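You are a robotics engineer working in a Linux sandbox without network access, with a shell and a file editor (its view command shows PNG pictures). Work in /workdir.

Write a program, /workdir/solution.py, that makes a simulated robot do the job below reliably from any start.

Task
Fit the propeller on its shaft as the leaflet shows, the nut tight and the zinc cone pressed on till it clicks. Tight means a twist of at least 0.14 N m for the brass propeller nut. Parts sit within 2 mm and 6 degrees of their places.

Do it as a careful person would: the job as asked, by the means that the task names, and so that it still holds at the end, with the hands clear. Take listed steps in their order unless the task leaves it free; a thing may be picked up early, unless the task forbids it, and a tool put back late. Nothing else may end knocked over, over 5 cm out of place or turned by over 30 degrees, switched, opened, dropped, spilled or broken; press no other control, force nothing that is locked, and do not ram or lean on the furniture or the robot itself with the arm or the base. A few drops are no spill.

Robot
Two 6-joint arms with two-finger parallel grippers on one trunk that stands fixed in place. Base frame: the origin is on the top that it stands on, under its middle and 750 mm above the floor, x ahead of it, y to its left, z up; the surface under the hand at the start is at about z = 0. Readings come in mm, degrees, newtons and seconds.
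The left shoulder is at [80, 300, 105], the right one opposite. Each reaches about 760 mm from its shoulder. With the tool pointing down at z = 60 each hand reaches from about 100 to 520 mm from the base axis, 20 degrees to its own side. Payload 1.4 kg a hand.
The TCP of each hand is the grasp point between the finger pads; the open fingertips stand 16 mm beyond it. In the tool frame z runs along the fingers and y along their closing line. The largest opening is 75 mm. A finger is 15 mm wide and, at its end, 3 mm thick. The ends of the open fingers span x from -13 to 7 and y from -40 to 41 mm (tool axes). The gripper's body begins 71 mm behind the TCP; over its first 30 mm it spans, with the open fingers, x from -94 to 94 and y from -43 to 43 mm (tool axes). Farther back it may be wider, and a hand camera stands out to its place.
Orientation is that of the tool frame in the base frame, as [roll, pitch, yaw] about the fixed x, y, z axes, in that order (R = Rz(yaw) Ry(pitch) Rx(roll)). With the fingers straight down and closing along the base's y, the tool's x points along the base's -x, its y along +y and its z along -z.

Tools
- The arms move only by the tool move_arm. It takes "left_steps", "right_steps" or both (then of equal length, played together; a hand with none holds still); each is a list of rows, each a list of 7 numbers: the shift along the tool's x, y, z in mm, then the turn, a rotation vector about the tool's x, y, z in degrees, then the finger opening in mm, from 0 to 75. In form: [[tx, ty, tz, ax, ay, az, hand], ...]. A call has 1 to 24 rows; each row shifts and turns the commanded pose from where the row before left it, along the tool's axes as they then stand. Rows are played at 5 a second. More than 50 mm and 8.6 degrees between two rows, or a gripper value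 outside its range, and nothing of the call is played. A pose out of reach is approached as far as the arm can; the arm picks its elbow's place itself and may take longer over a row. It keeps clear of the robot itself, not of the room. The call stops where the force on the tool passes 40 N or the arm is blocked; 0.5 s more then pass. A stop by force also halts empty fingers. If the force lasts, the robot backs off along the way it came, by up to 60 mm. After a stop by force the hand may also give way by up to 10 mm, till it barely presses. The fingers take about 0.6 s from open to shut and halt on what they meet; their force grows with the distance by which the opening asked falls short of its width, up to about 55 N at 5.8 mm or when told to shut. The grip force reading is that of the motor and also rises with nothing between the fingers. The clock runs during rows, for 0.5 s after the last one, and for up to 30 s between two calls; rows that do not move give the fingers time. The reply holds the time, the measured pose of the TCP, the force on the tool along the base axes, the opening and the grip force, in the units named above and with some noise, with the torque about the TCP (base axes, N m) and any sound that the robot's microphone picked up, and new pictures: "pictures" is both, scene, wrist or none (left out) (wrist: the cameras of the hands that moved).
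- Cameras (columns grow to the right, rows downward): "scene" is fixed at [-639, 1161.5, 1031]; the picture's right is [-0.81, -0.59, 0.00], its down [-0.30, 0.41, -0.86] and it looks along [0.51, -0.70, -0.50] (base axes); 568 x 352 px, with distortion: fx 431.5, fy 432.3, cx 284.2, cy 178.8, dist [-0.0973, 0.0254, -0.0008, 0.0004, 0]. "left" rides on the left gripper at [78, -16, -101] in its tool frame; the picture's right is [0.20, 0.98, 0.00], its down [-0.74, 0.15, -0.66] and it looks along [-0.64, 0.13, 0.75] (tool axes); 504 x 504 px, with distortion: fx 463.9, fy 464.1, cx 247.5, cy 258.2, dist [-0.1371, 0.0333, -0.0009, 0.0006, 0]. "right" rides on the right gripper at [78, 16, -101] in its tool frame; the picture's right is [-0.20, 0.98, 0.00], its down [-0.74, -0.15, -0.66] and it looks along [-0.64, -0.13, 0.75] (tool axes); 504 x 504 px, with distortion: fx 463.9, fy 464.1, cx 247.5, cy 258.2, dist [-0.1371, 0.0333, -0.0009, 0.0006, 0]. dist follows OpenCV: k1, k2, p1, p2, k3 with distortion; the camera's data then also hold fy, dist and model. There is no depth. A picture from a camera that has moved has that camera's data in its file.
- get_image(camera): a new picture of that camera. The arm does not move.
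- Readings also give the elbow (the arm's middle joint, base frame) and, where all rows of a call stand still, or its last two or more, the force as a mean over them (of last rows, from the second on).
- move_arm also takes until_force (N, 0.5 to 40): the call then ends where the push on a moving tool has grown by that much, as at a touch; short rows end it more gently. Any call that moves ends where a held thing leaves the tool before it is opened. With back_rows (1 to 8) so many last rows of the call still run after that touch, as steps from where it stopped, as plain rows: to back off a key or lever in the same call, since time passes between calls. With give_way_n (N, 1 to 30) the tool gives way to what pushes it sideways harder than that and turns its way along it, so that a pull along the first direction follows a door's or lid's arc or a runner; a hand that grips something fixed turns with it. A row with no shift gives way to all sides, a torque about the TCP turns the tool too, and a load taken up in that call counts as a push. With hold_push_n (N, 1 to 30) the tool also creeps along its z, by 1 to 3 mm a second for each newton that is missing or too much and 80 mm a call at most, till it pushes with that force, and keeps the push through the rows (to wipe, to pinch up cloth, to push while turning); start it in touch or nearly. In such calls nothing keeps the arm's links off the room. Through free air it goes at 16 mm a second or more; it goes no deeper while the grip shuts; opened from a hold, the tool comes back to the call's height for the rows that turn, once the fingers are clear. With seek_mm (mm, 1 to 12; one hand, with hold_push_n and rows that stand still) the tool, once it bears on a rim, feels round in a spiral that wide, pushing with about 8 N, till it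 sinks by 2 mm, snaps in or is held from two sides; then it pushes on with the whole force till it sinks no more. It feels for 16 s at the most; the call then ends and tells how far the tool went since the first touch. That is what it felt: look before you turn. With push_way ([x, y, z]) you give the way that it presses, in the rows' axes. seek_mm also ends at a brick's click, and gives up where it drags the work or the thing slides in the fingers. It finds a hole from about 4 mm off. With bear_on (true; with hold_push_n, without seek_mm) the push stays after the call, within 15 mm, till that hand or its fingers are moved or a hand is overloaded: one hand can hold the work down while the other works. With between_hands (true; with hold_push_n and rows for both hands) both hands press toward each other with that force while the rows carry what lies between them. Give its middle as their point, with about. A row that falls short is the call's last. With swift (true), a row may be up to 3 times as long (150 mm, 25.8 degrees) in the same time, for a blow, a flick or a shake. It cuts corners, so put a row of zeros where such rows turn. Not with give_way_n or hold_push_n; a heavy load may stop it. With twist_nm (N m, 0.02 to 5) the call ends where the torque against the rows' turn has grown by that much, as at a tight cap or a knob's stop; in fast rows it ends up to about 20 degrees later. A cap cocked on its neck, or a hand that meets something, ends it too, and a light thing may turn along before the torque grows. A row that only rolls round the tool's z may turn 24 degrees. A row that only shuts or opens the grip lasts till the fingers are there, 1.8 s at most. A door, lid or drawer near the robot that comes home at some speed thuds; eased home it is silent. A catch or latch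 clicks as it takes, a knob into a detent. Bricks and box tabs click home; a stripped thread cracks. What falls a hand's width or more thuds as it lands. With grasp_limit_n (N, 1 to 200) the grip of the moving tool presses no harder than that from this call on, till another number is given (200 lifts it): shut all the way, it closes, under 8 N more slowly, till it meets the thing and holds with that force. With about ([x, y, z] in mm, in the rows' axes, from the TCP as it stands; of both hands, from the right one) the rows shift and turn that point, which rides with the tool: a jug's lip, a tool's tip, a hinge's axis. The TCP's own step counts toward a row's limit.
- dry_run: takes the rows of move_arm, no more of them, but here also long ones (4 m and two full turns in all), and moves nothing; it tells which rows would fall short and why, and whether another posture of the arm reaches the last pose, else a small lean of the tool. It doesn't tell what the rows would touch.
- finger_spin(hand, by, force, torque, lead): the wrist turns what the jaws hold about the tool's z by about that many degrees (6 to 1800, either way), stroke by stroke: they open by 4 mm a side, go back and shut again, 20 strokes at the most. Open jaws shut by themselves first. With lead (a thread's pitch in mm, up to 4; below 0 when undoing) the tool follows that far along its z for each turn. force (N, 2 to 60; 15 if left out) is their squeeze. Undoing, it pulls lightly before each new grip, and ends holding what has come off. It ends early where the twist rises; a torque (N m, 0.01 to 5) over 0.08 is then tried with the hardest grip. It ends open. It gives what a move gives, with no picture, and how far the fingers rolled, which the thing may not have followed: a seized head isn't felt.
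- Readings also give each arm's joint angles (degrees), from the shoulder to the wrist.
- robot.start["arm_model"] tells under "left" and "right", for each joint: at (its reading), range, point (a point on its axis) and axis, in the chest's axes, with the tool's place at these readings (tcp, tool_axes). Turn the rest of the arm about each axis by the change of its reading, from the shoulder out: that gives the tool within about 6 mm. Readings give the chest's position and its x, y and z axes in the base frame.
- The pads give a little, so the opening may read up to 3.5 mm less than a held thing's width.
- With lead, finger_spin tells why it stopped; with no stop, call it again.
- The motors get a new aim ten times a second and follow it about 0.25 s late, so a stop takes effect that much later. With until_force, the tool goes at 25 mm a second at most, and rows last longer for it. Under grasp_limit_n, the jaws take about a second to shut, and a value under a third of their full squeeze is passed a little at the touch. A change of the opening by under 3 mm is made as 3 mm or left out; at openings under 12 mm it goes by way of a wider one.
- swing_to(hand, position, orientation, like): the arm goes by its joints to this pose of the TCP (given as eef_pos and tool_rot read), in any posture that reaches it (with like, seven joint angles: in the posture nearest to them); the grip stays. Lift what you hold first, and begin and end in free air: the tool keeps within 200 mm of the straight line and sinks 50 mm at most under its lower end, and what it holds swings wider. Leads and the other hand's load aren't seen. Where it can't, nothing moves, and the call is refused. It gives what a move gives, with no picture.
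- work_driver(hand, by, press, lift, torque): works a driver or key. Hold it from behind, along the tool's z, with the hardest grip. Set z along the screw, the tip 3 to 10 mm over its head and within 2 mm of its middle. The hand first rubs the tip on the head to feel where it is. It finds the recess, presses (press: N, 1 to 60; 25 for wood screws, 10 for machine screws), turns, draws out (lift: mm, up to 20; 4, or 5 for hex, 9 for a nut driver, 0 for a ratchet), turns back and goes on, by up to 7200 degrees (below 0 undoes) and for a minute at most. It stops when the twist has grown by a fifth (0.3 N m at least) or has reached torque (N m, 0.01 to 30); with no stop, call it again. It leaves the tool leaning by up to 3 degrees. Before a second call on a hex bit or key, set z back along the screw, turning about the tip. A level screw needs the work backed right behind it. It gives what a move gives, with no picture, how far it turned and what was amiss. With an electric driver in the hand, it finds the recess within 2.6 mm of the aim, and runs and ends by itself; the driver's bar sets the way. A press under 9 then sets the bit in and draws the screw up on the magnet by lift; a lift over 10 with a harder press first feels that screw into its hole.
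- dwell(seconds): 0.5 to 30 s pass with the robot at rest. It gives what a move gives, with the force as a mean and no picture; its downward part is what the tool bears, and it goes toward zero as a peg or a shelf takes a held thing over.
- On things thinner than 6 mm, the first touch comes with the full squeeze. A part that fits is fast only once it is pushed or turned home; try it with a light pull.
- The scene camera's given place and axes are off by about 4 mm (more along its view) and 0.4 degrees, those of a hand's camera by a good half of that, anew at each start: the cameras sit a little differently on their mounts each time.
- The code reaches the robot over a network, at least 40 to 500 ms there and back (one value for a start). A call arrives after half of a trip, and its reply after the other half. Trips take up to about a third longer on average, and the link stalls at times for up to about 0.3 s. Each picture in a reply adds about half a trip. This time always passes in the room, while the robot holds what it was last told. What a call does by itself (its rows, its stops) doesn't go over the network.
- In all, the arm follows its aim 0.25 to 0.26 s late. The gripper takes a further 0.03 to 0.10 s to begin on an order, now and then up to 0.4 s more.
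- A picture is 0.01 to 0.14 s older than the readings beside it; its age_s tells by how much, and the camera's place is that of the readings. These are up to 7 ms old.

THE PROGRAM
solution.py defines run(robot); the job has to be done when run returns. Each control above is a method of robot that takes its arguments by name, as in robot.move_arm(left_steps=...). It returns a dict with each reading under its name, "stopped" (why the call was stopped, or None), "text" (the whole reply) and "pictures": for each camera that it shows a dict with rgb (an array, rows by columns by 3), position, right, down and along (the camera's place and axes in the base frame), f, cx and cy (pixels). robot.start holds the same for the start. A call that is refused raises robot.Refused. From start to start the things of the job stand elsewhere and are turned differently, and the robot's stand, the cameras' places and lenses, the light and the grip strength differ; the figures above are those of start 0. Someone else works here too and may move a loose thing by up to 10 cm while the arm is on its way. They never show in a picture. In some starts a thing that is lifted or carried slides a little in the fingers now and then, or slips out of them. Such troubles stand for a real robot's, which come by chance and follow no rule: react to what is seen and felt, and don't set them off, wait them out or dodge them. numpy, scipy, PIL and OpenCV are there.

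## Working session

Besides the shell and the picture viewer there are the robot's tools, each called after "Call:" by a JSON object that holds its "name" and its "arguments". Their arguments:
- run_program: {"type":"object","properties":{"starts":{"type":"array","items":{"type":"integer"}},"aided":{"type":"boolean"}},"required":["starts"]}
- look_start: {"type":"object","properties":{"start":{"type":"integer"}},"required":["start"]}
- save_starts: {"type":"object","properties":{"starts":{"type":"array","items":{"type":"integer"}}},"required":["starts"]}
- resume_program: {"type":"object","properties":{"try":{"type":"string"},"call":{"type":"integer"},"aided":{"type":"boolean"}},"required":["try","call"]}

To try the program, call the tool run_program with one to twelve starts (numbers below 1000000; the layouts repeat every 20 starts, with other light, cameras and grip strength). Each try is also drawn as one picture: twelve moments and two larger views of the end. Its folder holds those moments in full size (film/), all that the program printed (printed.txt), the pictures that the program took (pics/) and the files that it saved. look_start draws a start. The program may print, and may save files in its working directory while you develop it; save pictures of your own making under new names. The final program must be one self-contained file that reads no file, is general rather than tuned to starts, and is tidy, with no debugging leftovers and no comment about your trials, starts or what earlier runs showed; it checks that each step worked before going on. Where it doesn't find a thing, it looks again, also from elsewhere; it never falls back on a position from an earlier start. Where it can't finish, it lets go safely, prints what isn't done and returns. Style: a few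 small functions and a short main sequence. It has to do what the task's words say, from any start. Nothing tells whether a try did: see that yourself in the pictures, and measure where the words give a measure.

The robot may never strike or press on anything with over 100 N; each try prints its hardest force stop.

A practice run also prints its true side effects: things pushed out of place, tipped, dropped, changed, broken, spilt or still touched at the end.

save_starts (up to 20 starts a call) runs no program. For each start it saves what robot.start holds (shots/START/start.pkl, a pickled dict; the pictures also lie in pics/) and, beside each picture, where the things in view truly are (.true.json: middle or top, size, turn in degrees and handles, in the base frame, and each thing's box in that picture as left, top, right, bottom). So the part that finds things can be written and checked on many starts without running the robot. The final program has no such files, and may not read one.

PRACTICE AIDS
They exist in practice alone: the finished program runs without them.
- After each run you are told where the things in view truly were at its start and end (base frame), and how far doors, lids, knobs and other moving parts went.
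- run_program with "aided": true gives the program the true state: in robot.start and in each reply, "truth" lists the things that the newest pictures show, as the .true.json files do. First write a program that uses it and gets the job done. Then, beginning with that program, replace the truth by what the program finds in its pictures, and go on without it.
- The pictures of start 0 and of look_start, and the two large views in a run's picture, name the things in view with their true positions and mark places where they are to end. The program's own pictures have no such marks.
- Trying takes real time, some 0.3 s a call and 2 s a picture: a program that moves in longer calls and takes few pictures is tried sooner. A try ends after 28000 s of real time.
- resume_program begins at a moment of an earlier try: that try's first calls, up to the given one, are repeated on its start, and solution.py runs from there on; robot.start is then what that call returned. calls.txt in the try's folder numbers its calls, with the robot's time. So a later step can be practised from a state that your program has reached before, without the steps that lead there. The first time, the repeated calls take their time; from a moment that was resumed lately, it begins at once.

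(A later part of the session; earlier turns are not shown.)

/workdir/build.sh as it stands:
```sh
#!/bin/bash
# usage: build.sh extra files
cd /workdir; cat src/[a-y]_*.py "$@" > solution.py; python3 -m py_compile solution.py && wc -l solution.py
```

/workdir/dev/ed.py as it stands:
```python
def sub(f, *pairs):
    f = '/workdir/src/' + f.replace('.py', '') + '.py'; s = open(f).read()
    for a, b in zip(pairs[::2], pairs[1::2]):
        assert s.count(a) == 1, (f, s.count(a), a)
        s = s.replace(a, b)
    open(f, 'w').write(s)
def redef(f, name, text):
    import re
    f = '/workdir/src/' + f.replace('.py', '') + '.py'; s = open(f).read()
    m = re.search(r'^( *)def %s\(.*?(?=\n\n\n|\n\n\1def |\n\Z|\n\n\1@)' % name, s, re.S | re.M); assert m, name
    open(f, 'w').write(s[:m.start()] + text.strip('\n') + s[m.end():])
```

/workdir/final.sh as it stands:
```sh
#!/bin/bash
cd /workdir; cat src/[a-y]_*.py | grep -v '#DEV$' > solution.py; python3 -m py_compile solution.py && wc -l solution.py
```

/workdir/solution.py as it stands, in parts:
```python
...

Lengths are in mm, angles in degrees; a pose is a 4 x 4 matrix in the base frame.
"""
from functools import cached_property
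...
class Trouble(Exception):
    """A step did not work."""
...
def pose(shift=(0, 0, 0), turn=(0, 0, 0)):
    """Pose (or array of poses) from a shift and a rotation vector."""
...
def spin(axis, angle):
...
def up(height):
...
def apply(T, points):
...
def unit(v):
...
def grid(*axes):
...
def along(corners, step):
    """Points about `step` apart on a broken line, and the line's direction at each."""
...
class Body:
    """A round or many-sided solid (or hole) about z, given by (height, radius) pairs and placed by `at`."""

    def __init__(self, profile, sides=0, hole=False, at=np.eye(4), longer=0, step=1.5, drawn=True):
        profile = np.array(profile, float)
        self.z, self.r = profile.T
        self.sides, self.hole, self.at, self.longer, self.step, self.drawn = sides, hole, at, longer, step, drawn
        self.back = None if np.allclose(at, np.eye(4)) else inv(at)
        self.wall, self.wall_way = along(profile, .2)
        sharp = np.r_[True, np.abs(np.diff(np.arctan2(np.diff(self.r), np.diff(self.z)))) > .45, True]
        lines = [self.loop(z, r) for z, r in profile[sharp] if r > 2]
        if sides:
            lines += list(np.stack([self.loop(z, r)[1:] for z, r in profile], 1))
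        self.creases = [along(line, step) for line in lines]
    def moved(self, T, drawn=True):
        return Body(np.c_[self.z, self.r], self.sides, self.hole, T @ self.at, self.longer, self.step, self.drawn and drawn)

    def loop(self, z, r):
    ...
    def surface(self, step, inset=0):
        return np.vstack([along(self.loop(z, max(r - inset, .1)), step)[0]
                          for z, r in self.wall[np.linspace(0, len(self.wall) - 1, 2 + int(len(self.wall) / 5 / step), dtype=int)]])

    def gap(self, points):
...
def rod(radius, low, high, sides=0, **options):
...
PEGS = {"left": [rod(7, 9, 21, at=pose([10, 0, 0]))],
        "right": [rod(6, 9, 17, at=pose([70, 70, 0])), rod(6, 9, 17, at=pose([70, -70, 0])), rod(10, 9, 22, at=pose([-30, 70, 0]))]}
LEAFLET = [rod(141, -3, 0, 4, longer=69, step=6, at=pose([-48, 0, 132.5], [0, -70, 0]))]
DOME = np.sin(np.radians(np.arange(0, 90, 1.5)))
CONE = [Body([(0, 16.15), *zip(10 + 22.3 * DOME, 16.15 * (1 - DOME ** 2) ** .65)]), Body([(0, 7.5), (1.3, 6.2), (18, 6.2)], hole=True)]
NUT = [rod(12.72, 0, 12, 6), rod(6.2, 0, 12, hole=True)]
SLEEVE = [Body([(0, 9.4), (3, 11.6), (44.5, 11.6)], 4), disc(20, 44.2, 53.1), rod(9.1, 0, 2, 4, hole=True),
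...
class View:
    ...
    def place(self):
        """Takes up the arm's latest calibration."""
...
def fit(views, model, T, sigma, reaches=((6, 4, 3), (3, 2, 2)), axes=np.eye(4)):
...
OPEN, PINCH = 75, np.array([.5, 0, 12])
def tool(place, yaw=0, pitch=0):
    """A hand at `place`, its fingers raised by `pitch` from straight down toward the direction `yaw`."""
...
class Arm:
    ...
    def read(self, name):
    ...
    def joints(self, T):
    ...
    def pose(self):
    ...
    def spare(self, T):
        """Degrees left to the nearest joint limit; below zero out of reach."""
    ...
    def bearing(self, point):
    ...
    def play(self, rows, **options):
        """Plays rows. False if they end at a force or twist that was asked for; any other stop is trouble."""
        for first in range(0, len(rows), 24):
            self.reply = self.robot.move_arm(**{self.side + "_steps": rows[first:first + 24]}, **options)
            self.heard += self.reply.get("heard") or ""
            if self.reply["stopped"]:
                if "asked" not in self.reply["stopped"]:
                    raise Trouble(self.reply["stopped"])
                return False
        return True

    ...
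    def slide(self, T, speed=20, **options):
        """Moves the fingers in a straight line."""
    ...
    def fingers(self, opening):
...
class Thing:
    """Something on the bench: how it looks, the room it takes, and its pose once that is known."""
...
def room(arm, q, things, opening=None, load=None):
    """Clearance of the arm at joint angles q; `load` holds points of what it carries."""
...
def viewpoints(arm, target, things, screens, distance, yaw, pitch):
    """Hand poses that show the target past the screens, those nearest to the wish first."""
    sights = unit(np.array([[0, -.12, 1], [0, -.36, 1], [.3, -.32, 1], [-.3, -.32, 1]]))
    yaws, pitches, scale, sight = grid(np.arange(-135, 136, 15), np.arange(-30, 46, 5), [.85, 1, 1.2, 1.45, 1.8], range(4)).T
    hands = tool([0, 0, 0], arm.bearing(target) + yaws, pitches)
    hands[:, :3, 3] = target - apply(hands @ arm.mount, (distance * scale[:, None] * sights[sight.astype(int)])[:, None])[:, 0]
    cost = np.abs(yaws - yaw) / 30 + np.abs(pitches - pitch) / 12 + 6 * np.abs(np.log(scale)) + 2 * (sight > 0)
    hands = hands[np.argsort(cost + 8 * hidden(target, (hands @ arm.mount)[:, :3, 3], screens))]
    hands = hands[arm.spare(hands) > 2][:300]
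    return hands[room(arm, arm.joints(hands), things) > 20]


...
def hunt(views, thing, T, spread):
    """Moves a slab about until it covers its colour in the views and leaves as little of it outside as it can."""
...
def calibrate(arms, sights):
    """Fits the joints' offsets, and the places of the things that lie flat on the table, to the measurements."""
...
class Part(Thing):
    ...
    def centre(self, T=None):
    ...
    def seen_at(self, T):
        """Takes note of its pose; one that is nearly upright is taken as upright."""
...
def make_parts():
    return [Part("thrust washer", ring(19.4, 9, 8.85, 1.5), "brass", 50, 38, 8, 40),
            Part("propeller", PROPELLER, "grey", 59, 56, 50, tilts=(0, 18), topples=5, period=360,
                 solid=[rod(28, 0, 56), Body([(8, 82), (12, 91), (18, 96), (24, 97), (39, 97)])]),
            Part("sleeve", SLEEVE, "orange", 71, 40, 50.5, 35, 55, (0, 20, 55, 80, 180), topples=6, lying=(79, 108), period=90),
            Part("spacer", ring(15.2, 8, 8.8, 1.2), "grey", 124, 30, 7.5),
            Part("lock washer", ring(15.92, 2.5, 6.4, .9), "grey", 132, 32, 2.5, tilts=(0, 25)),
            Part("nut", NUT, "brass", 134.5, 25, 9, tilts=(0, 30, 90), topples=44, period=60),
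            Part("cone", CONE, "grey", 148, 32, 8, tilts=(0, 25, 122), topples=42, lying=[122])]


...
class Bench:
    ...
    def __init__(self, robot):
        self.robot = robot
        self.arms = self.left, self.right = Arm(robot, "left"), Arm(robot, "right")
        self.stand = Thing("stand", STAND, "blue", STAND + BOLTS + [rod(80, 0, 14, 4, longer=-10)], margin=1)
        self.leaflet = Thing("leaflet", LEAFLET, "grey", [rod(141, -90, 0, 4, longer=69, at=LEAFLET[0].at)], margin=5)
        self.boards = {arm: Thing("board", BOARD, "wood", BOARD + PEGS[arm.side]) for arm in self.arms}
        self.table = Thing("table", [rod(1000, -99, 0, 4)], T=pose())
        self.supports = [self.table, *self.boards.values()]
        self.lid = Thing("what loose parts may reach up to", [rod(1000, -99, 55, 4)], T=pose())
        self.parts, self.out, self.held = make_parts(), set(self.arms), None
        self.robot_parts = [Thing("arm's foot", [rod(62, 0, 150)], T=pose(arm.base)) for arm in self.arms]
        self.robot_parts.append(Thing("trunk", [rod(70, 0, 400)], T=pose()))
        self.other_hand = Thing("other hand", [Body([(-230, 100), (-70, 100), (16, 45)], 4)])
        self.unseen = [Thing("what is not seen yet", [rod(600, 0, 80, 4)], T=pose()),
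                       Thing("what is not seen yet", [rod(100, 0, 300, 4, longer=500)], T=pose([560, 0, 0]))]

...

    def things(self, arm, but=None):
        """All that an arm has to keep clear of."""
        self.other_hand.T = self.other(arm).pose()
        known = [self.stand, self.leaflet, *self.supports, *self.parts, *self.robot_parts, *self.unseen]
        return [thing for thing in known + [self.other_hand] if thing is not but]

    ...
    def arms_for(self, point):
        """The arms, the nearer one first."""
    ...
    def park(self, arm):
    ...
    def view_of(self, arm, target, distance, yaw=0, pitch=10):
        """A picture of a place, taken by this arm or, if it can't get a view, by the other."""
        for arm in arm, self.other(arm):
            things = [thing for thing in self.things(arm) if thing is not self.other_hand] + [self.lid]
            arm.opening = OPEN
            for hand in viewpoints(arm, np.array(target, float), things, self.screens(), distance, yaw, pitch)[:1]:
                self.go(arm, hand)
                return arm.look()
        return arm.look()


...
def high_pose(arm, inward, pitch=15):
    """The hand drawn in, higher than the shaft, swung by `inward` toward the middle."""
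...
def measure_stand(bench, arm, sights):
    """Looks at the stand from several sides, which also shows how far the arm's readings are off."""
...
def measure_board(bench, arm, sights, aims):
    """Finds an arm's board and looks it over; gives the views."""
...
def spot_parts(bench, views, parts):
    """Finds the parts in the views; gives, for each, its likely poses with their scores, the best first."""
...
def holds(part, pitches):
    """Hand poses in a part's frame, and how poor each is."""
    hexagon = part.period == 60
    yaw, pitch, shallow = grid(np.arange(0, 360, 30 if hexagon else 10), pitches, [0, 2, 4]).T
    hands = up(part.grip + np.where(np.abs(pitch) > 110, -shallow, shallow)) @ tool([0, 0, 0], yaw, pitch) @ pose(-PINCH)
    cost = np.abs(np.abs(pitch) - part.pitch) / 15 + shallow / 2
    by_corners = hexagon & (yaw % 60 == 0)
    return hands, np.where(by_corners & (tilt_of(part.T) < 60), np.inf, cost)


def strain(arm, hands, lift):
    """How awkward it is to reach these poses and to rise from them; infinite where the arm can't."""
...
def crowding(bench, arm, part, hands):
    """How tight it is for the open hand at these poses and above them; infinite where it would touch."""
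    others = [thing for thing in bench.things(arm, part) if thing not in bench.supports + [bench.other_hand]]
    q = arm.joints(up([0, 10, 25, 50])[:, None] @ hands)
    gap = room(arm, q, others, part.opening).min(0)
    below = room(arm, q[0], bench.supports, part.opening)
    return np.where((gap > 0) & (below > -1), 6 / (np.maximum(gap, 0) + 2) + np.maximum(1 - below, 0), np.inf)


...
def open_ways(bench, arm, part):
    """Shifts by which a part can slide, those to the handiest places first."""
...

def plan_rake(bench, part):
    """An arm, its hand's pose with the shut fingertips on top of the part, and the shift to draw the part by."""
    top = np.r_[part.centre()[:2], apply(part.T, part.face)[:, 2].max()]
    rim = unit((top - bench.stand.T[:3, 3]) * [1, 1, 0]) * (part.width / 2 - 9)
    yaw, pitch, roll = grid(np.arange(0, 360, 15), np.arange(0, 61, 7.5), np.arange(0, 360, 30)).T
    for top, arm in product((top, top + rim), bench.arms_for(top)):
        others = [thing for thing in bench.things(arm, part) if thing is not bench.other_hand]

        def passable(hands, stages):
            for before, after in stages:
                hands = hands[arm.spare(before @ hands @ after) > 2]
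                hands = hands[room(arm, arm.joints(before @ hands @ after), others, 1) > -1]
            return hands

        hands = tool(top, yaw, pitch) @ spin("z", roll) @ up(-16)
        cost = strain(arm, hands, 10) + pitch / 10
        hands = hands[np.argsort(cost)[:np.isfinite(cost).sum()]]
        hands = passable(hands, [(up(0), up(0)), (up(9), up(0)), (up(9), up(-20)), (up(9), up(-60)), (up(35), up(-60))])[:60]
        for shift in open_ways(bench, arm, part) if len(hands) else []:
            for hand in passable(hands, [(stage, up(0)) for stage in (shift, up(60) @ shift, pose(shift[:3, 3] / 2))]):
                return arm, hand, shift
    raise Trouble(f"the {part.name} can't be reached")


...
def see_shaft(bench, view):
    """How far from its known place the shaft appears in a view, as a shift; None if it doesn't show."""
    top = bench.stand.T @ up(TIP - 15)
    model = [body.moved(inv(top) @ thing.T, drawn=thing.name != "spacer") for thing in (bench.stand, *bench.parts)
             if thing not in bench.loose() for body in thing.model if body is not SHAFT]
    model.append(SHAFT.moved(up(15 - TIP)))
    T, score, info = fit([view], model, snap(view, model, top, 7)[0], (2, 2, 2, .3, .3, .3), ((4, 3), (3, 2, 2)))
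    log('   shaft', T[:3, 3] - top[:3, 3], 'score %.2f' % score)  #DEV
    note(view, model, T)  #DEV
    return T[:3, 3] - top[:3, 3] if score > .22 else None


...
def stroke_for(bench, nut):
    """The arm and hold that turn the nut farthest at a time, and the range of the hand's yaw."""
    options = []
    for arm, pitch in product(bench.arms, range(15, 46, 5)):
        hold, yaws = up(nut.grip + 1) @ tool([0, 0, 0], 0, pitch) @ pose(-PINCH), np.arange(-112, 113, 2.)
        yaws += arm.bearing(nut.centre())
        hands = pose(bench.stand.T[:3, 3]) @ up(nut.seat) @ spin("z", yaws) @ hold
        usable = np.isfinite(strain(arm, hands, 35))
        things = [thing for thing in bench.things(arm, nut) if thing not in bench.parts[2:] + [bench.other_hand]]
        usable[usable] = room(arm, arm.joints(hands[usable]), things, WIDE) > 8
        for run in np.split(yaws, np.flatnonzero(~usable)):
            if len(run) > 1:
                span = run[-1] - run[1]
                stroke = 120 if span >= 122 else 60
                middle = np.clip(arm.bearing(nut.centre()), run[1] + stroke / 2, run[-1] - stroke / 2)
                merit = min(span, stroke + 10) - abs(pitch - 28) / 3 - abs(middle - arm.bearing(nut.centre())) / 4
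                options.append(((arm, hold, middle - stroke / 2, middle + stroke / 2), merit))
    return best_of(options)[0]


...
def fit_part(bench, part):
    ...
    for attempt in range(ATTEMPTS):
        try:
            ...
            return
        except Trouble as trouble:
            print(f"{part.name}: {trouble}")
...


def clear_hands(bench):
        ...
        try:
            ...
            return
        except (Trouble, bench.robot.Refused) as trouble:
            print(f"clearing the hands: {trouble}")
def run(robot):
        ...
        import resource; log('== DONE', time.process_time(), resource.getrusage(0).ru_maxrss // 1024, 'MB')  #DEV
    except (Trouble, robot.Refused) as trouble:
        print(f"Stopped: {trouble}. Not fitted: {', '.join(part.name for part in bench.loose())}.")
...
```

```bash
cd /workdir; python3 - <<'EOF'
exec(open('/workdir/dev/ed.py').read())
sub('c_arm','''            self.reply = self.robot.move_arm(**{self.side + "_steps": rows[first:first + 24]}, **options)
''','''            try:
                self.reply = self.robot.move_arm(**{self.side + "_steps": rows[first:first + 24]}, **options)
            except self.robot.Refused as refusal:
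                raise Trouble(f"a move was refused: {refusal}") from refusal
''')
sub('j_job','except (Trouble, bench.robot.Refused) as trouble:','except Trouble as trouble:','except (Trouble, robot.Refused) as trouble:','except Trouble as trouble:')
sub('g_bench','        self.robot = robot\n','        self.robot = robot  #DEV\n')
EOF
./final.sh; python3 - <<'EOF'
import ast,re,collections
s=open('/workdir/solution.py').read(); t=ast.parse(s)
names=collections.Counter(re.findall(r'[A-Za-z_]\w*',s))
print([n for n,c in names.items() if c==1 and re.search(r'(def |class |self\.|^)%s\b'%n,s,re.M)])
for f in ast.walk(t):
    if isinstance(f,ast.FunctionDef):
        loads={n.id for n in ast.walk(f) if isinstance(n,ast.Name) and isinstance(n.ctx,ast.Load)}
        stores={n.id for n in ast.walk(f) if isinstance(n,ast.Name) and isinstance(n.ctx,ast.Store)}|{a.arg for a in f.args.args}
        un=stores-loads-{'_','self'}
        if un: print(f.name,un)
        if f.end_lineno-f.lineno>22: print('long',f.name,f.end_lineno-f.lineno)
print(max(map(len,s.split('\n'))), sum(len(l)>120 for l in s.split('\n')), sum(isinstance(f,ast.FunctionDef) for f in ast.walk(t)))
for i,l in enumerate(s.split('\n')):
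    if len(l)>120: print(i,len(l),l[:60])
EOF
```

```text
1505 solution.py
['Lengths']
long survey 24
see_shaft {'info'}
135 10 151
96 124         return Body(np.c_[self.z, self.r], self.sides, self.
106 132                           for z, r in self.wall[np.linspace(
172 132         "right": [rod(6, 9, 17, at=pose([70, 70, 0])), rod(6
175 135 CONE = [Body([(0, 16.15), *zip(10 + 22.3 * DOME, 16.15 * (1 
621 125     yaws, pitches, scale, sight = grid(np.arange(-135, 136, 
623 127     hands[:, :3, 3] = target - apply(hands @ arm.mount, (dis
739 128             Part("sleeve", SLEEVE, "orange", 71, 40, 50.5, 3
979 131     bench.unseen = [Thing("what stands beside the boards", [
1034 121     hands = up(part.grip + np.where(np.abs(pitch) > 110, -sh
1196 125         hands = passable(hands, [(up(0), up(0)), (up(9), up(
```

```bash
cd /workdir; python3 - <<'EOF'
exec(open('/workdir/dev/ed.py').read())
sub('a_geom','''Lengths are in mm, angles in degrees; a pose is a 4 x 4 matrix in the base frame.
''','''The things are found by fitting the edges of their shapes to the hand cameras' pictures; views of the shaft stand from
several sides also give each joint's offset. Each part is then picked up, seen in the fingers, lowered over the shaft
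and seen on its seat before the next one is fetched. The nut is turned until it withstands the full twist, and the cone
is pressed until it clicks.

Lengths are in mm, angles in degrees; a pose is a 4 x 4 matrix in the base frame.
''','''        return Body(np.c_[self.z, self.r], self.sides, self.hole, T @ self.at, self.longer, self.step, self.drawn and drawn)
''','''        profile = np.c_[self.z, self.r]
        return Body(profile, self.sides, self.hole, T @ self.at, self.longer, self.step, self.drawn and drawn)
''','''        return np.vstack([along(self.loop(z, max(r - inset, .1)), step)[0]
                          for z, r in self.wall[np.linspace(0, len(self.wall) - 1, 2 + int(len(self.wall) / 5 / step), dtype=int)]])
''','''        levels = np.linspace(0, len(self.wall) - 1, 2 + int(len(self.wall) / 5 / step), dtype=int)
        return np.vstack([along(self.loop(z, max(r - inset, .1)), step)[0] for z, r in self.wall[levels]])
''','''        "right": [rod(6, 9, 17, at=pose([70, 70, 0])), rod(6, 9, 17, at=pose([70, -70, 0])), rod(10, 9, 22, at=pose([-30, 70, 0]))]}
''','''        "right": [rod(10, 9, 22, at=pose([-30, 70, 0])), *[rod(6, 9, 17, at=pose([70, y, 0])) for y in (70, -70)]]}
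''','''** .65)]), Body([(0, 7.5), (1.3, 6.2), (18, 6.2)], hole=True)]''','''** .65)]),
        Body([(0, 7.5), (1.3, 6.2), (18, 6.2)], hole=True)]''',
'''    """A round or many-sided solid (or hole) about z, given by (height, radius) pairs and placed by `at`."""
''','''    """A round or many-sided solid (or hole) about z, given by (height, radius) pairs and placed by `at`.

    A four-sided one may be `longer` in y. Its edges are sampled `step` apart, and are looked for if it is `drawn`.
    """
''')
sub('d_plan','''    yaws, pitches, scale, sight = grid(np.arange(-135, 136, 15), np.arange(-30, 46, 5), [.85, 1, 1.2, 1.45, 1.8], range(4)).T
    hands = tool([0, 0, 0], arm.bearing(target) + yaws, pitches)
    hands[:, :3, 3] = target - apply(hands @ arm.mount, (distance * scale[:, None] * sights[sight.astype(int)])[:, None])[:, 0]
''','''    scales = [.85, 1, 1.2, 1.45, 1.8]
    yaws, pitches, scale, sight = grid(np.arange(-135, 136, 15), np.arange(-30, 46, 5), scales, range(4)).T
    hands = tool([0, 0, 0], arm.bearing(target) + yaws, pitches)
    before_camera = distance * scale[:, None] * sights[sight.astype(int)]
    hands[:, :3, 3] = target - apply(hands @ arm.mount, before_camera[:, None])[:, 0]
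''')
sub('f_parts','''(0, 20, 55, 80, 180), topples=6, lying=(79, 108), period=90),''','''(0, 20, 55, 80, 180), topples=6,
                 lying=(79, 108), period=90),''')
sub('h_take','''    hands = up(part.grip + np.where(np.abs(pitch) > 110, -shallow, shallow)) @ tool([0, 0, 0], yaw, pitch) @ pose(-PINCH)
''','''    height = part.grip + np.where(np.abs(pitch) > 110, -shallow, shallow)
    hands = up(height) @ tool([0, 0, 0], yaw, pitch) @ pose(-PINCH)
''')
redef('h_take','plan_rake','''
def passable(arm, hands, stages, things):
    """Of poses of the shut hand, those that stay free at all stages: a shift, and a distance back along the fingers."""
    for shift, back in stages:
        hands = hands[arm.spare(shift @ hands @ up(-back)) > 2]
        hands = hands[room(arm, arm.joints(shift @ hands @ up(-back)), things, 1) > -1]
    return hands


def plan_rake(bench, part):
    """An arm, its hand's pose with the shut fingertips on top of the part, and the shift to draw the part by."""
    top = np.r_[part.centre()[:2], apply(part.T, part.face)[:, 2].max()]
    rim = unit((top - bench.stand.T[:3, 3]) * [1, 1, 0]) * (part.width / 2 - 9)
    yaw, pitch, roll = grid(np.arange(0, 360, 15), np.arange(0, 61, 7.5), np.arange(0, 360, 30)).T
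    way_in = [(up(0), 0), (up(9), 0), (up(9), 20), (up(9), 60), (up(35), 60)]
    for touch, arm in product((top, top + rim), bench.arms_for(top)):
        others = bench.things(arm, part, bench.other_hand)
        hands = tool(touch, yaw, pitch) @ spin("z", roll) @ up(-16)
        cost = strain(arm, hands, 10) + pitch / 10
        hands = passable(arm, hands[np.argsort(cost)[:np.isfinite(cost).sum()]], way_in, others)[:60]
        for shift in open_ways(bench, arm, part) if len(hands) else []:
            for hand in passable(arm, hands, [(pose(shift[:3, 3] / 2), 0), (shift, 0), (up(60) @ shift, 0)], others):
                return arm, hand, shift
    raise Trouble(f"the {part.name} can't be reached")
''')
sub('h_take','others = [thing for thing in bench.things(arm, part) if thing not in bench.supports + [bench.other_hand]]','others = bench.things(arm, part, bench.other_hand, *bench.supports)')
sub('i_fit','things = [thing for thing in bench.things(arm, nut) if thing not in bench.parts[2:] + [bench.other_hand]]','things = bench.things(arm, bench.other_hand, *bench.parts[2:])','T, score, info = fit([view], model, snap','T, score, _ = fit([view], model, snap')
sub('g_bench','''    def things(self, arm, but=None):
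        """All that an arm has to keep clear of."""''','''    def things(self, arm, *but):
        """All that an arm has to keep clear of."""''','if thing is not but]','if thing not in but]',
'things = [thing for thing in self.things(arm) if thing is not self.other_hand] + [self.lid]','things = self.things(arm, self.other_hand) + [self.lid]')
redef('g_bench','survey','''
def find_parts(bench, views, parts):
    for part, poses in spot_parts(bench, views, parts).items():
        if poses:
            part.seen_at(poses[0][0])


def survey(bench):
    """Finds everything on the bench."""
    sights, propeller = [], bench.parts[1]
    for arm in bench.arms:
        arm.slide(high_pose(arm, 0), 35)
    bench.park(bench.right)
    measure_stand(bench, bench.left, sights)
    left_views = measure_board(bench, bench.left, sights, [(20, -110, 0), (20, 0, 0)])
    bench.park(bench.left)
    bench.out.add(bench.right)
    measure_stand(bench, bench.right, sights)
    aims = [(-60, -100, 0), (-60, 100, 0), (110, 100, 0), (110, 0, 0), (110, -100, 0)]
    right_views = measure_board(bench, bench.right, sights, aims)
    calibrate(bench.arms, sights)
    views = left_views + right_views + [view for view, thing, *_ in sights if thing is bench.stand]
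    for view in views:
        view.place()
    bench.leaflet.T = hunt(views, bench.leaflet, pose([560, 25, 0]), (40, 90, .5, .1, .5, 4))
    find_parts(bench, left_views, [propeller])
    find_parts(bench, right_views, [part for part in bench.parts if part is not propeller])
    beyond = [pose([300, board.T[1, 3] + 950 * arm.sign, 0]) for arm, board in bench.boards.items()]
    bench.unseen = [Thing("what stands beside the boards", [rod(600, 0, 120, 4)], T=T) for T in beyond]
''')
EOF
./final.sh; awk 'length>120' solution.py; grep -n "things(" solution.py | cut -c1-140
```

```text
1523 solution.py
852:    def things(self, arm, *but):
875:        travel(arm, hand, self.things(arm, part) + [self.lid], load)
879:        travel(arm, high_pose(arm, -20), self.things(arm) + [self.lid])
889:            things = self.things(arm, self.other_hand) + [self.lid]
935:    travel(arm, high_pose(arm, 0), bench.things(arm))
1068:    others = bench.things(arm, part, bench.other_hand, *bench.supports)
1190:    gaps = clearance(apply(up(4) @ part.T, part.skin) + shifts[..., None, :], 0, bench.things(arm, part))
1212:        others = bench.things(arm, part, bench.other_hand)
1416:        things = bench.things(arm, bench.other_hand, *bench.parts[2:])
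```

```bash
cd /workdir; ./build.sh dev/rec.py
```

```text
1605 solution.py
```

Call:
{"name": "run_program", "arguments": {"starts": [125,126,127,128,129], "aided": true}}

```text
start 125: the program ran to its end; ended at 804 s after 477 calls; force stops 0; side effects: none; picture: runs/045_start125/film.png
truly, at the start (base frame, mm): propeller shaft stand middle [211.0, 52.0, 80.0], turned -69.0 degrees; brass thrust washer middle [422.0, -108.0, 14.0], turned 165.0 degrees; white propeller middle [330.0, 303.0, 37.0], turned -90.0 degrees; orange drive sleeve middle [351.0, -166.0, 36.0], turned 16.0 degrees; steel spacer middle [226.0, -112.0, 13.0], turned -166.0 degrees; dark lock washer middle [296.0, -118.0, 18.0], turned -90.0 degrees; brass propeller nut middle [358.0, -289.0, 15.0], turned -12.0 degrees; zinc nose cone middle [417.0, -284.0, 25.0], turned 10.0 degrees; propeller board middle [327.0, 312.0, 11.0], turned -90.0 degrees; hardware board middle [326.0, -188.0, 11.0], turned -90.0 degrees; propeller leaflet middle [590.0, 60.0, 133.0], turned -89.0 degrees; used spark plug middle [260.0, -595.0, 45.0], turned -180.0 degrees; used spark plug middle [224.0, -595.0, 45.0], turned -180.0 degrees; spark plug block middle [224.0, -595.0, 15.0], turned -180.0 degrees; plug tester hood middle [468.0, -700.0, 127.0], turned to -0.0 degrees (shut 0.0, open 100.0); spark plug tester middle [445.0, -700.0, 68.0], turned -90.0 degrees
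truly, at the end (base frame, mm): propeller shaft stand middle [211.0, 52.0, 80.0], turned -69.0 degrees; white propeller middle [201.0, 51.0, 87.0], turned -139.0 degrees; orange drive sleeve middle [211.0, 52.0, 97.0], turned 39.0 degrees; steel spacer middle [211.0, 52.0, 128.0], turned -147.0 degrees; dark lock washer middle [211.0, 51.0, 133.0], turned -65.0 degrees; brass propeller nut middle [211.0, 52.0, 140.0], turned 173.0 degrees; zinc nose cone middle [211.0, 52.0, 164.0], turned 62.0 degrees; propeller board middle [326.0, 312.0, 11.0], turned -90.0 degrees; hardware board middle [326.0, -188.0, 11.0], turned -90.0 degrees; used spark plug middle [224.0, -595.0, 45.0], turned -180.0 degrees; used spark plug middle [260.0, -595.0, 45.0], turned -180.0 degrees; spark plug block middle [224.0, -595.0, 15.0], turned -180.0 degrees; spark plug tester test key middle [384.0, -722.0, 50.0], slid to -0.0 (shut 0.0, open 2.0); plug tester hood middle [468.0, -700.0, 127.0], turned to -0.0 degrees (shut 0.0, open 100.0)
truly, parts that move: plug tester hood turns from 0 (shut) to 100 (open) degrees: -0 at the start, -0 to -0 on the way, -0 at the end; spark plug tester test key slides from 0 (shut) to 2 (open) mm: -0 at the start, -0 to -0 on the way, -0 at the end
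cone: the cone is not where it was

start 126: the program ran to its end; ended at 814 s after 510 calls; force stops 0; side effects: none; picture: runs/045_start126/film.png
truly, at the start (base frame, mm): propeller shaft stand middle [168.0, 109.0, 80.0], turned 173.0 degrees; brass thrust washer middle [357.0, -164.0, 14.0], turned -43.0 degrees; white propeller middle [269.0, 366.0, 37.0], turned -90.0 degrees; orange drive sleeve middle [394.0, 24.0, 16.0], turned 54.0 degrees; steel spacer middle [287.0, -65.0, 13.0], turned -4.0 degrees; dark lock washer middle [235.0, -55.0, 18.0], turned -90.0 degrees; brass propeller nut middle [145.0, -94.0, 15.0], turned 81.0 degrees; zinc nose cone middle [329.0, -243.0, 25.0], turned 98.0 degrees; propeller board middle [265.0, 375.0, 11.0], turned -90.0 degrees; propeller leaflet middle [535.0, 125.0, 133.0], turned -90.0 degrees; hardware board middle [265.0, -125.0, 11.0], turned -90.0 degrees; used spark plug middle [210.0, -545.0, 45.0], turned -180.0 degrees; used spark plug middle [174.0, -545.0, 45.0], turned -180.0 degrees; plug tester hood middle [418.0, -650.0, 127.0], turned to -0.0 degrees (shut 0.0, open 100.0); spark plug block middle [174.0, -545.0, 15.0], turned -180.0 degrees; spark plug tester middle [395.0, -650.0, 68.0], turned -90.0 degrees
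truly, at the end (base frame, mm): propeller shaft stand middle [168.0, 109.0, 80.0], turned 173.0 degrees; white propeller middle [158.0, 112.0, 87.0], turned -162.0 degrees; orange drive sleeve middle [168.0, 109.0, 97.0], turned -73.0 degrees; steel spacer middle [168.0, 109.0, 128.0], turned 16.0 degrees; dark lock washer middle [168.0, 109.0, 133.0], turned -72.0 degrees; brass propeller nut middle [168.0, 109.0, 140.0], turned -129.0 degrees; zinc nose cone middle [168.0, 109.0, 164.0], turned 151.0 degrees; propeller board middle [264.0, 375.0, 11.0], turned -90.0 degrees; used spark plug middle [210.0, -545.0, 45.0], turned -180.0 degrees; used spark plug middle [174.0, -545.0, 45.0], turned -180.0 degrees; spark plug block middle [174.0, -545.0, 15.0], turned -180.0 degrees; hardware board middle [265.0, -125.0, 11.0], turned -90.0 degrees; plug tester hood middle [418.0, -650.0, 127.0], turned to -0.0 degrees (shut 0.0, open 100.0); spark plug tester test key middle [334.0, -672.0, 50.0], slid to -0.0 (shut 0.0, open 2.0); spark plug tester middle [395.0, -650.0, 68.0], turned -90.0 degrees; propeller leaflet middle [535.0, 125.0, 133.0], turned -90.0 degrees
truly, parts that move: plug tester hood turns from 0 (shut) to 100 (open) degrees: -0 at the start, -0 to -0 on the way, -0 at the end; spark plug tester test key slides from 0 (shut) to 2 (open) mm: -0 at the start, -0 to -0 on the way, -0 at the end

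start 127: the program ran to its end; ended at 750 s after 369 calls; force stops 0; side effects: none; picture: runs/045_start127/film.png
truly, at the start (base frame, mm): propeller shaft stand middle [303.0, 86.0, 80.0], turned 161.0 degrees; brass thrust washer middle [452.0, -199.0, 11.0], turned -143.0 degrees; white propeller middle [319.0, 316.0, 37.0], turned -90.0 degrees; orange drive sleeve middle [214.0, -143.0, 36.0], turned -121.0 degrees; steel spacer middle [430.0, -288.0, 13.0], turned 0.0 degrees; dark lock washer middle [285.0, -105.0, 18.0], turned -90.0 degrees; brass propeller nut middle [301.0, -292.0, 15.0], turned 10.0 degrees; zinc nose cone middle [205.0, -70.0, 25.0], turned 128.0 degrees; propeller board middle [315.0, 325.0, 11.0], turned -90.0 degrees; hardware board middle [315.0, -175.0, 11.0], turned -90.0 degrees; propeller leaflet middle [582.0, 77.0, 133.0], turned -88.0 degrees; used spark plug middle [260.0, -595.0, 45.0], turned -180.0 degrees; spark plug block middle [224.0, -595.0, 15.0], turned -180.0 degrees; plug tester hood middle [468.0, -700.0, 127.0], turned to -0.0 degrees (shut 0.0, open 100.0); spark plug tester middle [445.0, -700.0, 68.0], turned -90.0 degrees
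truly, at the end (base frame, mm): propeller shaft stand middle [303.0, 86.0, 80.0], turned 161.0 degrees; white propeller middle [293.0, 85.0, 87.0], turned -140.0 degrees; orange drive sleeve middle [304.0, 86.0, 97.0], turned -50.0 degrees; steel spacer middle [304.0, 87.0, 128.0], turned 56.0 degrees; dark lock washer middle [304.0, 86.0, 133.0], turned -79.0 degrees; brass propeller nut middle [303.0, 86.0, 140.0], turned 170.0 degrees; zinc nose cone middle [303.0, 86.0, 164.0], turned 129.0 degrees; propeller board middle [314.0, 325.0, 11.0], turned -90.0 degrees; hardware board middle [315.0, -175.0, 11.0], turned -90.0 degrees; used spark plug middle [260.0, -595.0, 45.0], turned -180.0 degrees; spark plug block middle [224.0, -595.0, 15.0], turned -180.0 degrees; spark plug tester test key middle [384.0, -722.0, 50.0], slid to -0.0 (shut 0.0, open 2.0); plug tester hood middle [468.0, -700.0, 127.0], turned to -0.0 degrees (shut 0.0, open 100.0); spark plug tester middle [445.0, -700.0, 68.0], turned -90.0 degrees
truly, parts that move: plug tester hood turns from 0 (shut) to 100 (open) degrees: -0 at the start, -0 to -0 on the way, -0 at the end; spark plug tester test key slides from 0 (shut) to 2 (open) mm: -0 at the start, -0 to -0 on the way, -0 at the end

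start 128: the program ran to its end; ended at 841 s after 406 calls; force stops 0; side effects: none; picture: runs/045_start128/film.png
truly, at the start (base frame, mm): propeller shaft stand middle [319.0, 45.0, 80.0], turned -10.0 degrees; brass thrust washer middle [358.0, -126.0, 14.0], turned -143.0 degrees; white propeller middle [319.0, 266.0, 37.0], turned -90.0 degrees; orange drive sleeve middle [482.0, -380.0, 18.0], turned -163.0 degrees; steel spacer middle [331.0, -218.0, 13.0], turned -164.0 degrees; dark lock washer middle [285.0, -155.0, 18.0], turned -90.0 degrees; brass propeller nut middle [208.0, -158.0, 15.0], turned 120.0 degrees; zinc nose cone middle [456.0, -136.0, 21.0], turned -122.0 degrees; propeller board middle [315.0, 275.0, 11.0], turned -90.0 degrees; hardware board middle [315.0, -225.0, 11.0], turned -90.0 degrees; propeller leaflet middle [585.0, 25.0, 133.0], turned -90.0 degrees; used spark plug middle [260.0, -645.0, 45.0], turned -180.0 degrees; used spark plug middle [224.0, -645.0, 45.0], turned -180.0 degrees; spark plug block middle [224.0, -645.0, 15.0], turned -180.0 degrees
truly, at the end (base frame, mm): propeller shaft stand middle [319.0, 45.0, 80.0], turned -10.0 degrees; white propeller middle [309.0, 42.0, 87.0], turned -130.0 degrees; orange drive sleeve middle [319.0, 44.0, 97.0], turned -130.0 degrees; steel spacer middle [319.0, 45.0, 128.0], turned -130.0 degrees; dark lock washer middle [319.0, 45.0, 133.0], turned -77.0 degrees; brass propeller nut middle [319.0, 45.0, 140.0], turned -94.0 degrees; zinc nose cone middle [319.0, 45.0, 164.0], turned -86.0 degrees; propeller board middle [314.0, 275.0, 11.0], turned -90.0 degrees; hardware board middle [315.0, -225.0, 11.0], turned -90.0 degrees; used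 spark plug middle [260.0, -645.0, 45.0], turned -180.0 degrees; spark plug block middle [224.0, -645.0, 15.0], turned -180.0 degrees
truly, parts that move: plug tester hood turns from 0 (shut) to 100 (open) degrees: -0 at the start, -0 to -0 on the way, -0 at the end; spark plug tester test key slides from 0 (shut) to 2 (open) mm: -0 at the start, -0 to -0 on the way, -0 at the end
sleeve: stopped in row 3 (right hand): the held thing left the tool; the commanded pose is now the measured one

start 129: the program ran to its end; ended at 845 s after 503 calls; force stops 0; side effects: none; picture: runs/045_start129/film.png
truly, at the start (base frame, mm): propeller shaft stand middle [173.0, -76.0, 80.0], turned -79.0 degrees; brass thrust washer middle [365.0, -406.0, 14.0], turned -141.0 degrees; white propeller middle [280.0, 164.0, 37.0], turned -91.0 degrees; orange drive sleeve middle [399.0, -326.0, 36.0], turned 104.0 degrees; steel spacer middle [332.0, -338.0, 13.0], turned 23.0 degrees; dark lock washer middle [242.0, -257.0, 18.0], turned -91.0 degrees; brass propeller nut middle [390.0, -204.0, 13.0], turned -41.0 degrees; zinc nose cone middle [309.0, -485.0, 14.0], turned -61.0 degrees; hardware board middle [271.0, -327.0, 11.0], turned -91.0 degrees; propeller board middle [276.0, 173.0, 11.0], turned -91.0 degrees; propeller leaflet middle [535.0, -75.0, 133.0], turned -90.0 degrees
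truly, at the end (base frame, mm): propeller shaft stand middle [173.0, -76.0, 80.0], turned -79.0 degrees; white propeller middle [162.0, -77.0, 87.0], turned -139.0 degrees; orange drive sleeve middle [172.0, -76.0, 97.0], turned 130.0 degrees; steel spacer middle [173.0, -76.0, 128.0], turned 95.0 degrees; dark lock washer middle [173.0, -76.0, 133.0], turned -80.0 degrees; brass propeller nut middle [173.0, -76.0, 140.0], turned 51.0 degrees; zinc nose cone middle [173.0, -76.0, 164.0], turned -73.0 degrees; hardware board middle [271.0, -327.0, 11.0], turned -91.0 degrees; propeller board middle [276.0, 173.0, 11.0], turned -91.0 degrees; used spark plug middle [210.0, -745.0, 45.0], turned -180.0 degrees; used spark plug middle [174.0, -745.0, 45.0], turned -180.0 degrees; spark plug block middle [174.0, -745.0, 15.0], turned -180.0 degrees; propeller leaflet middle [535.0, -75.0, 133.0], turned -90.0 degrees
truly, parts that move: plug tester hood turns from 0 (shut) to 100 (open) degrees: -0 at the start, -0 to -0 on the way, -0 at the end; spark plug tester test key slides from 0 (shut) to 2 (open) mm: -0 at the start, -0 to -0 on the way, -0 at the end
```

```bash
cd /workdir; python3 dev/stat.py 045 -q; grep 'TROUBLE\|FAILED' runs/045_*/log.txt | cut -c1-140
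```

```text
045_start125 DONE picks 1111111 overs 1111111 lowers 2111110 strokes 42 ['39', '5'] notflats 0 trouble 1 slips 0 thud 0
045_start126 DONE picks 1121111 overs 1111112 lowers 2211110 strokes 42 ['30', '12'] notflats 0 trouble 0 slips 0 thud 0
045_start127 DONE picks 1111111 overs 1111111 lowers 3111110 strokes 22 ['25', '6'] notflats 0 trouble 0 slips 0 thud 0
045_start128 DONE picks 1121112 overs 1111111 lowers 1131110 strokes 22 ['46', '7'] notflats 0 trouble 1 slips 1 thud 0
045_start129 DONE picks 1111112 overs 1111221 lowers 2221110 strokes 42 ['41', '4'] notflats 0 trouble 0 slips 0 thud 0
runs/045_start125/log.txt:!! TROUBLE the cone is not where it was
runs/045_start128/log.txt:!! TROUBLE stopped in row 3 (right hand): the held thing left the tool; the commanded pose is now the measured one
```

```bash
cd /workdir; ./final.sh; grep -c 'log(\|note(\|truth\|DEV' solution.py
```

```text
1523 solution.py
3
```

Call:
{"name": "run_program", "arguments": {"starts": [130,131,132,133,134]}}

```text
start 130: the program ran to its end; ended at 771 s after 497 calls; force stops 0; side effects: none; picture: runs/046_start130/film.png
truly, at the start (base frame, mm): propeller shaft stand middle [211.0, -61.0, 80.0], turned 7.0 degrees; brass thrust washer middle [336.0, -188.0, 14.0], turned -177.0 degrees; white propeller middle [319.0, 216.0, 37.0], turned -90.0 degrees; orange drive sleeve middle [467.0, -229.0, 25.0], turned 162.0 degrees; steel spacer middle [399.0, -388.0, 13.0], turned 25.0 degrees; dark lock washer middle [285.0, -205.0, 18.0], turned -90.0 degrees; brass propeller nut middle [429.0, -315.0, 15.0], turned 130.0 degrees; zinc nose cone middle [214.0, -221.0, 25.0], turned 93.0 degrees; hardware board middle [315.0, -275.0,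 11.0], turned -90.0 degrees; propeller board middle [315.0, 225.0, 11.0], turned -90.0 degrees; propeller leaflet middle [585.0, -25.0, 133.0], turned -90.0 degrees; used spark plug middle [260.0, -695.0, 45.0], turned -180.0 degrees; used spark plug middle [224.0, -695.0, 45.0], turned -180.0 degrees
truly, at the end (base frame, mm): propeller shaft stand middle [211.0, -61.0, 80.0], turned 7.0 degrees; white propeller middle [201.0, -60.0, 87.0], turned -151.0 degrees; orange drive sleeve middle [212.0, -61.0, 98.0], turned -151.0 degrees; steel spacer middle [211.0, -61.0, 128.0], turned 98.0 degrees; dark lock washer middle [211.0, -61.0, 133.0], turned -82.0 degrees; brass propeller nut middle [211.0, -61.0, 141.0], turned 9.0 degrees; zinc nose cone middle [211.0, -61.0, 164.0], turned 72.0 degrees; hardware board middle [315.0, -275.0, 11.0], turned -90.0 degrees; propeller board middle [315.0, 225.0, 11.0], turned -90.0 degrees; used spark plug middle [224.0, -695.0, 45.0], turned -180.0 degrees; used spark plug middle [260.0, -695.0, 45.0], turned -180.0 degrees; spark plug block middle [224.0, -695.0, 15.0], turned -180.0 degrees
truly, parts that move: plug tester hood turns from 0 (shut) to 100 (open) degrees: -0 at the start, -0 to -0 on the way, -0 at the end

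start 131: the program ran to its end; ended at 734 s after 367 calls; force stops 0; side effects: none; picture: runs/046_start131/film.png
truly, at the start (base frame, mm): propeller shaft stand middle [294.0, 51.0, 80.0], turned -8.0 degrees; brass thrust washer middle [412.0, -94.0, 12.0], turned 80.0 degrees; white propeller middle [318.0, 273.0, 37.0], turned -89.0 degrees; orange drive sleeve middle [346.0, -271.0, 36.0], turned 113.0 degrees; steel spacer middle [428.0, -162.0, 13.0], turned -29.0 degrees; dark lock washer middle [289.0, -149.0, 18.0], turned -89.0 degrees; brass propeller nut middle [424.0, -316.0, 15.0], turned 53.0 degrees; zinc nose cone middle [416.0, -256.0, 25.0], turned -99.0 degrees; propeller board middle [314.0, 281.0, 11.0], turned -89.0 degrees; hardware board middle [319.0, -219.0, 11.0], turned -89.0 degrees; propeller leaflet middle [579.0, -67.0, 133.0], turned -92.0 degrees; used spark plug middle [260.0, -645.0, 45.0], turned -180.0 degrees; used spark plug middle [224.0, -645.0, 45.0], turned -180.0 degrees; spark plug block middle [224.0, -645.0, 15.0], turned -180.0 degrees
truly, at the end (base frame, mm): propeller shaft stand middle [294.0, 51.0, 80.0], turned -8.0 degrees; white propeller middle [284.0, 49.0, 87.0], turned -132.0 degrees; orange drive sleeve middle [294.0, 51.0, 97.0], turned 137.0 degrees; steel spacer middle [295.0, 51.0, 128.0], turned 6.0 degrees; dark lock washer middle [294.0, 52.0, 133.0], turned -65.0 degrees; brass propeller nut middle [294.0, 51.0, 140.0], turned -132.0 degrees; zinc nose cone middle [294.0, 51.0, 164.0], turned -53.0 degrees; propeller board middle [314.0, 281.0, 11.0], turned -89.0 degrees; hardware board middle [319.0, -219.0, 11.0], turned -89.0 degrees; used spark plug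 middle [260.0, -645.0, 45.0], turned -180.0 degrees; spark plug block middle [224.0, -645.0, 15.0], turned -180.0 degrees
truly, parts that move: plug tester hood turns from 0 (shut) to 100 (open) degrees: -0 at the start, -0 to -0 on the way, -0 at the end

start 132: the program ran to its end; ended at 817 s after 465 calls; force stops 0; side effects: none; picture: runs/046_start132/film.png
truly, at the start (base frame, mm): propeller shaft stand middle [172.0, 58.0, 80.0], turned 101.0 degrees; brass thrust washer middle [377.0, -83.0, 14.0], turned -147.0 degrees; white propeller middle [340.0, 273.0, 37.0], turned -180.0 degrees; orange drive sleeve middle [365.0, -146.0, 36.0], turned -171.0 degrees; steel spacer middle [284.0, -299.0, 11.0], turned -36.0 degrees; dark lock washer middle [235.0, -105.0, 18.0], turned -90.0 degrees; brass propeller nut middle [169.0, -137.0, 15.0], turned -100.0 degrees; zinc nose cone middle [390.0, -288.0, 25.0], turned 90.0 degrees; propeller board middle [265.0, 325.0, 11.0], turned -90.0 degrees; hardware board middle [265.0, -175.0, 11.0], turned -90.0 degrees; propeller leaflet middle [535.0, 89.0, 133.0], turned -90.0 degrees; spark plug tester middle [395.0, -700.0, 68.0], turned -90.0 degrees
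truly, at the end (base frame, mm): propeller shaft stand middle [172.0, 58.0, 80.0], turned 101.0 degrees; white propeller middle [172.0, 68.0, 87.0], turned 132.0 degrees; orange drive sleeve middle [173.0, 58.0, 97.0], turned -138.0 degrees; steel spacer middle [172.0, 59.0, 128.0], turned 86.0 degrees; dark lock washer middle [173.0, 58.0, 133.0], turned -74.0 degrees; brass propeller nut middle [172.0, 58.0, 140.0], turned 65.0 degrees; zinc nose cone middle [172.0, 58.0, 164.0], turned 163.0 degrees; propeller board middle [265.0, 325.0, 11.0], turned -90.0 degrees; hardware board middle [265.0, -175.0, 11.0], turned -90.0 degrees; plug tester hood middle [418.0, -700.0, 127.0], turned to -0.0 degrees (shut 0.0, open 100.0); spark plug tester test key middle [334.0, -722.0, 50.0], slid to -0.0 (shut 0.0, open 2.0); spark plug tester middle [395.0, -700.0, 68.0], turned -90.0 degrees; propeller leaflet middle [535.0, 89.0, 133.0], turned -90.0 degrees
truly, parts that move: plug tester hood turns from 0 (shut) to 100 (open) degrees: -0 at the start, -0 to -0 on the way, -0 at the end; spark plug tester test key slides from 0 (shut) to 2 (open) mm: -0 at the start, -0 to -0 on the way, -0 at the end

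start 133: the program ran to its end; ended at 717 s after 413 calls; force stops 0; side effects: none; picture: runs/046_start133/film.png
truly, at the start (base frame, mm): propeller shaft stand middle [256.0, 79.0, 80.0], turned 27.0 degrees; white propeller middle [319.0, 316.0, 37.0], turned -90.0 degrees; orange drive sleeve middle [434.0, -20.0, 16.0], turned 95.0 degrees; steel spacer middle [424.0, -294.0, 13.0], turned 107.0 degrees; dark lock washer middle [285.0, -105.0, 18.0], turned -90.0 degrees; brass propeller nut middle [176.0, -125.0, 11.0], turned -137.0 degrees; zinc nose cone middle [299.0, -306.0, 21.0], turned -170.0 degrees; propeller board middle [315.0, 325.0, 11.0], turned -90.0 degrees; hardware board middle [315.0, -175.0, 11.0], turned -90.0 degrees; propeller leaflet middle [583.0, 107.0, 133.0], turned -89.0 degrees; spark plug tester middle [445.0, -700.0, 68.0], turned -90.0 degrees
truly, at the end (base frame, mm): propeller shaft stand middle [256.0, 79.0, 80.0], turned 27.0 degrees; white propeller middle [245.0, 80.0, 87.0], turned -148.0 degrees; orange drive sleeve middle [256.0, 79.0, 97.0], turned 31.0 degrees; steel spacer middle [256.0, 79.0, 128.0], turned 168.0 degrees; dark lock washer middle [257.0, 79.0, 133.0], turned -76.0 degrees; brass propeller nut middle [256.0, 79.0, 140.0], turned -129.0 degrees; zinc nose cone middle [256.0, 79.0, 164.0], turned -56.0 degrees; propeller board middle [314.0, 325.0, 11.0], turned -90.0 degrees; hardware board middle [315.0, -175.0, 11.0], turned -90.0 degrees; used spark plug middle [260.0, -595.0, 45.0], turned -180.0 degrees; spark plug block middle [224.0, -595.0, 15.0], turned -180.0 degrees; spark plug tester test key middle [384.0, -722.0, 50.0], slid to -0.0 (shut 0.0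, open 2.0)
truly, parts that move: spark plug tester test key slides from 0 (shut) to 2 (open) mm: -0 at the start, -0 to -0 on the way, -0 at the end; plug tester hood turns from 0 (shut) to 100 (open) degrees: -0 at the start, -0 to -0 on the way, -0 at the end

start 134: the program ran to its end; ended at 911 s after 415 calls; force stops 0; side effects: none; picture: runs/046_start134/film.png
truly, at the start (base frame, mm): propeller shaft stand middle [300.0, -37.0, 80.0], turned -83.0 degrees; brass thrust washer middle [349.0, -188.0, 14.0], turned 5.0 degrees; white propeller middle [319.0, 216.0, 37.0], turned -90.0 degrees; orange drive sleeve middle [503.0, -396.0, 16.0], turned 159.0 degrees; steel spacer middle [442.0, -155.0, 10.0], turned -52.0 degrees; dark lock washer middle [285.0, -205.0, 18.0], turned -90.0 degrees; brass propeller nut middle [451.0, -290.0, 12.0], turned 147.0 degrees; zinc nose cone middle [301.0, -391.0, 25.0], turned 149.0 degrees; hardware board middle [315.0, -275.0, 11.0], turned -90.0 degrees; propeller board middle [315.0, 225.0, 11.0], turned -90.0 degrees; propeller leaflet middle [589.0, -28.0, 133.0], turned -90.0 degrees; used spark plug middle [260.0, -695.0, 45.0], turned -180.0 degrees; used spark plug middle [224.0, -695.0, 45.0], turned -180.0 degrees; spark plug block middle [224.0, -695.0, 15.0], turned -180.0 degrees
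truly, at the end (base frame, mm): propeller shaft stand middle [300.0, -37.0, 80.0], turned -83.0 degrees; white propeller middle [290.0, -39.0, 87.0], turned -131.0 degrees; orange drive sleeve middle [300.0, -37.0, 97.0], turned -132.0 degrees; steel spacer middle [301.0, -37.0, 128.0], turned -42.0 degrees; dark lock washer middle [301.0, -37.0, 133.0], turned -74.0 degrees; brass propeller nut middle [300.0, -37.0, 140.0], turned -96.0 degrees; zinc nose cone middle [300.0, -37.0, 164.0], turned -138.0 degrees; hardware board middle [315.0, -275.0, 11.0], turned -90.0 degrees; propeller board middle [314.0, 226.0, 11.0], turned -90.0 degrees; used spark plug middle [224.0, -695.0, 45.0], turned -180.0 degrees; used spark plug middle [260.0, -695.0, 45.0], turned -180.0 degrees; spark plug block middle [224.0, -695.0, 15.0], turned -180.0 degrees
truly, parts that move: plug tester hood turns from 0 (shut) to 100 (open) degrees: -0 at the start, -0 to -0 on the way, -0 at the end; spark plug tester test key slides from 0 (shut) to 2 (open) mm: -0 at the start, -0 to -0 on the way, -0 at the end
```

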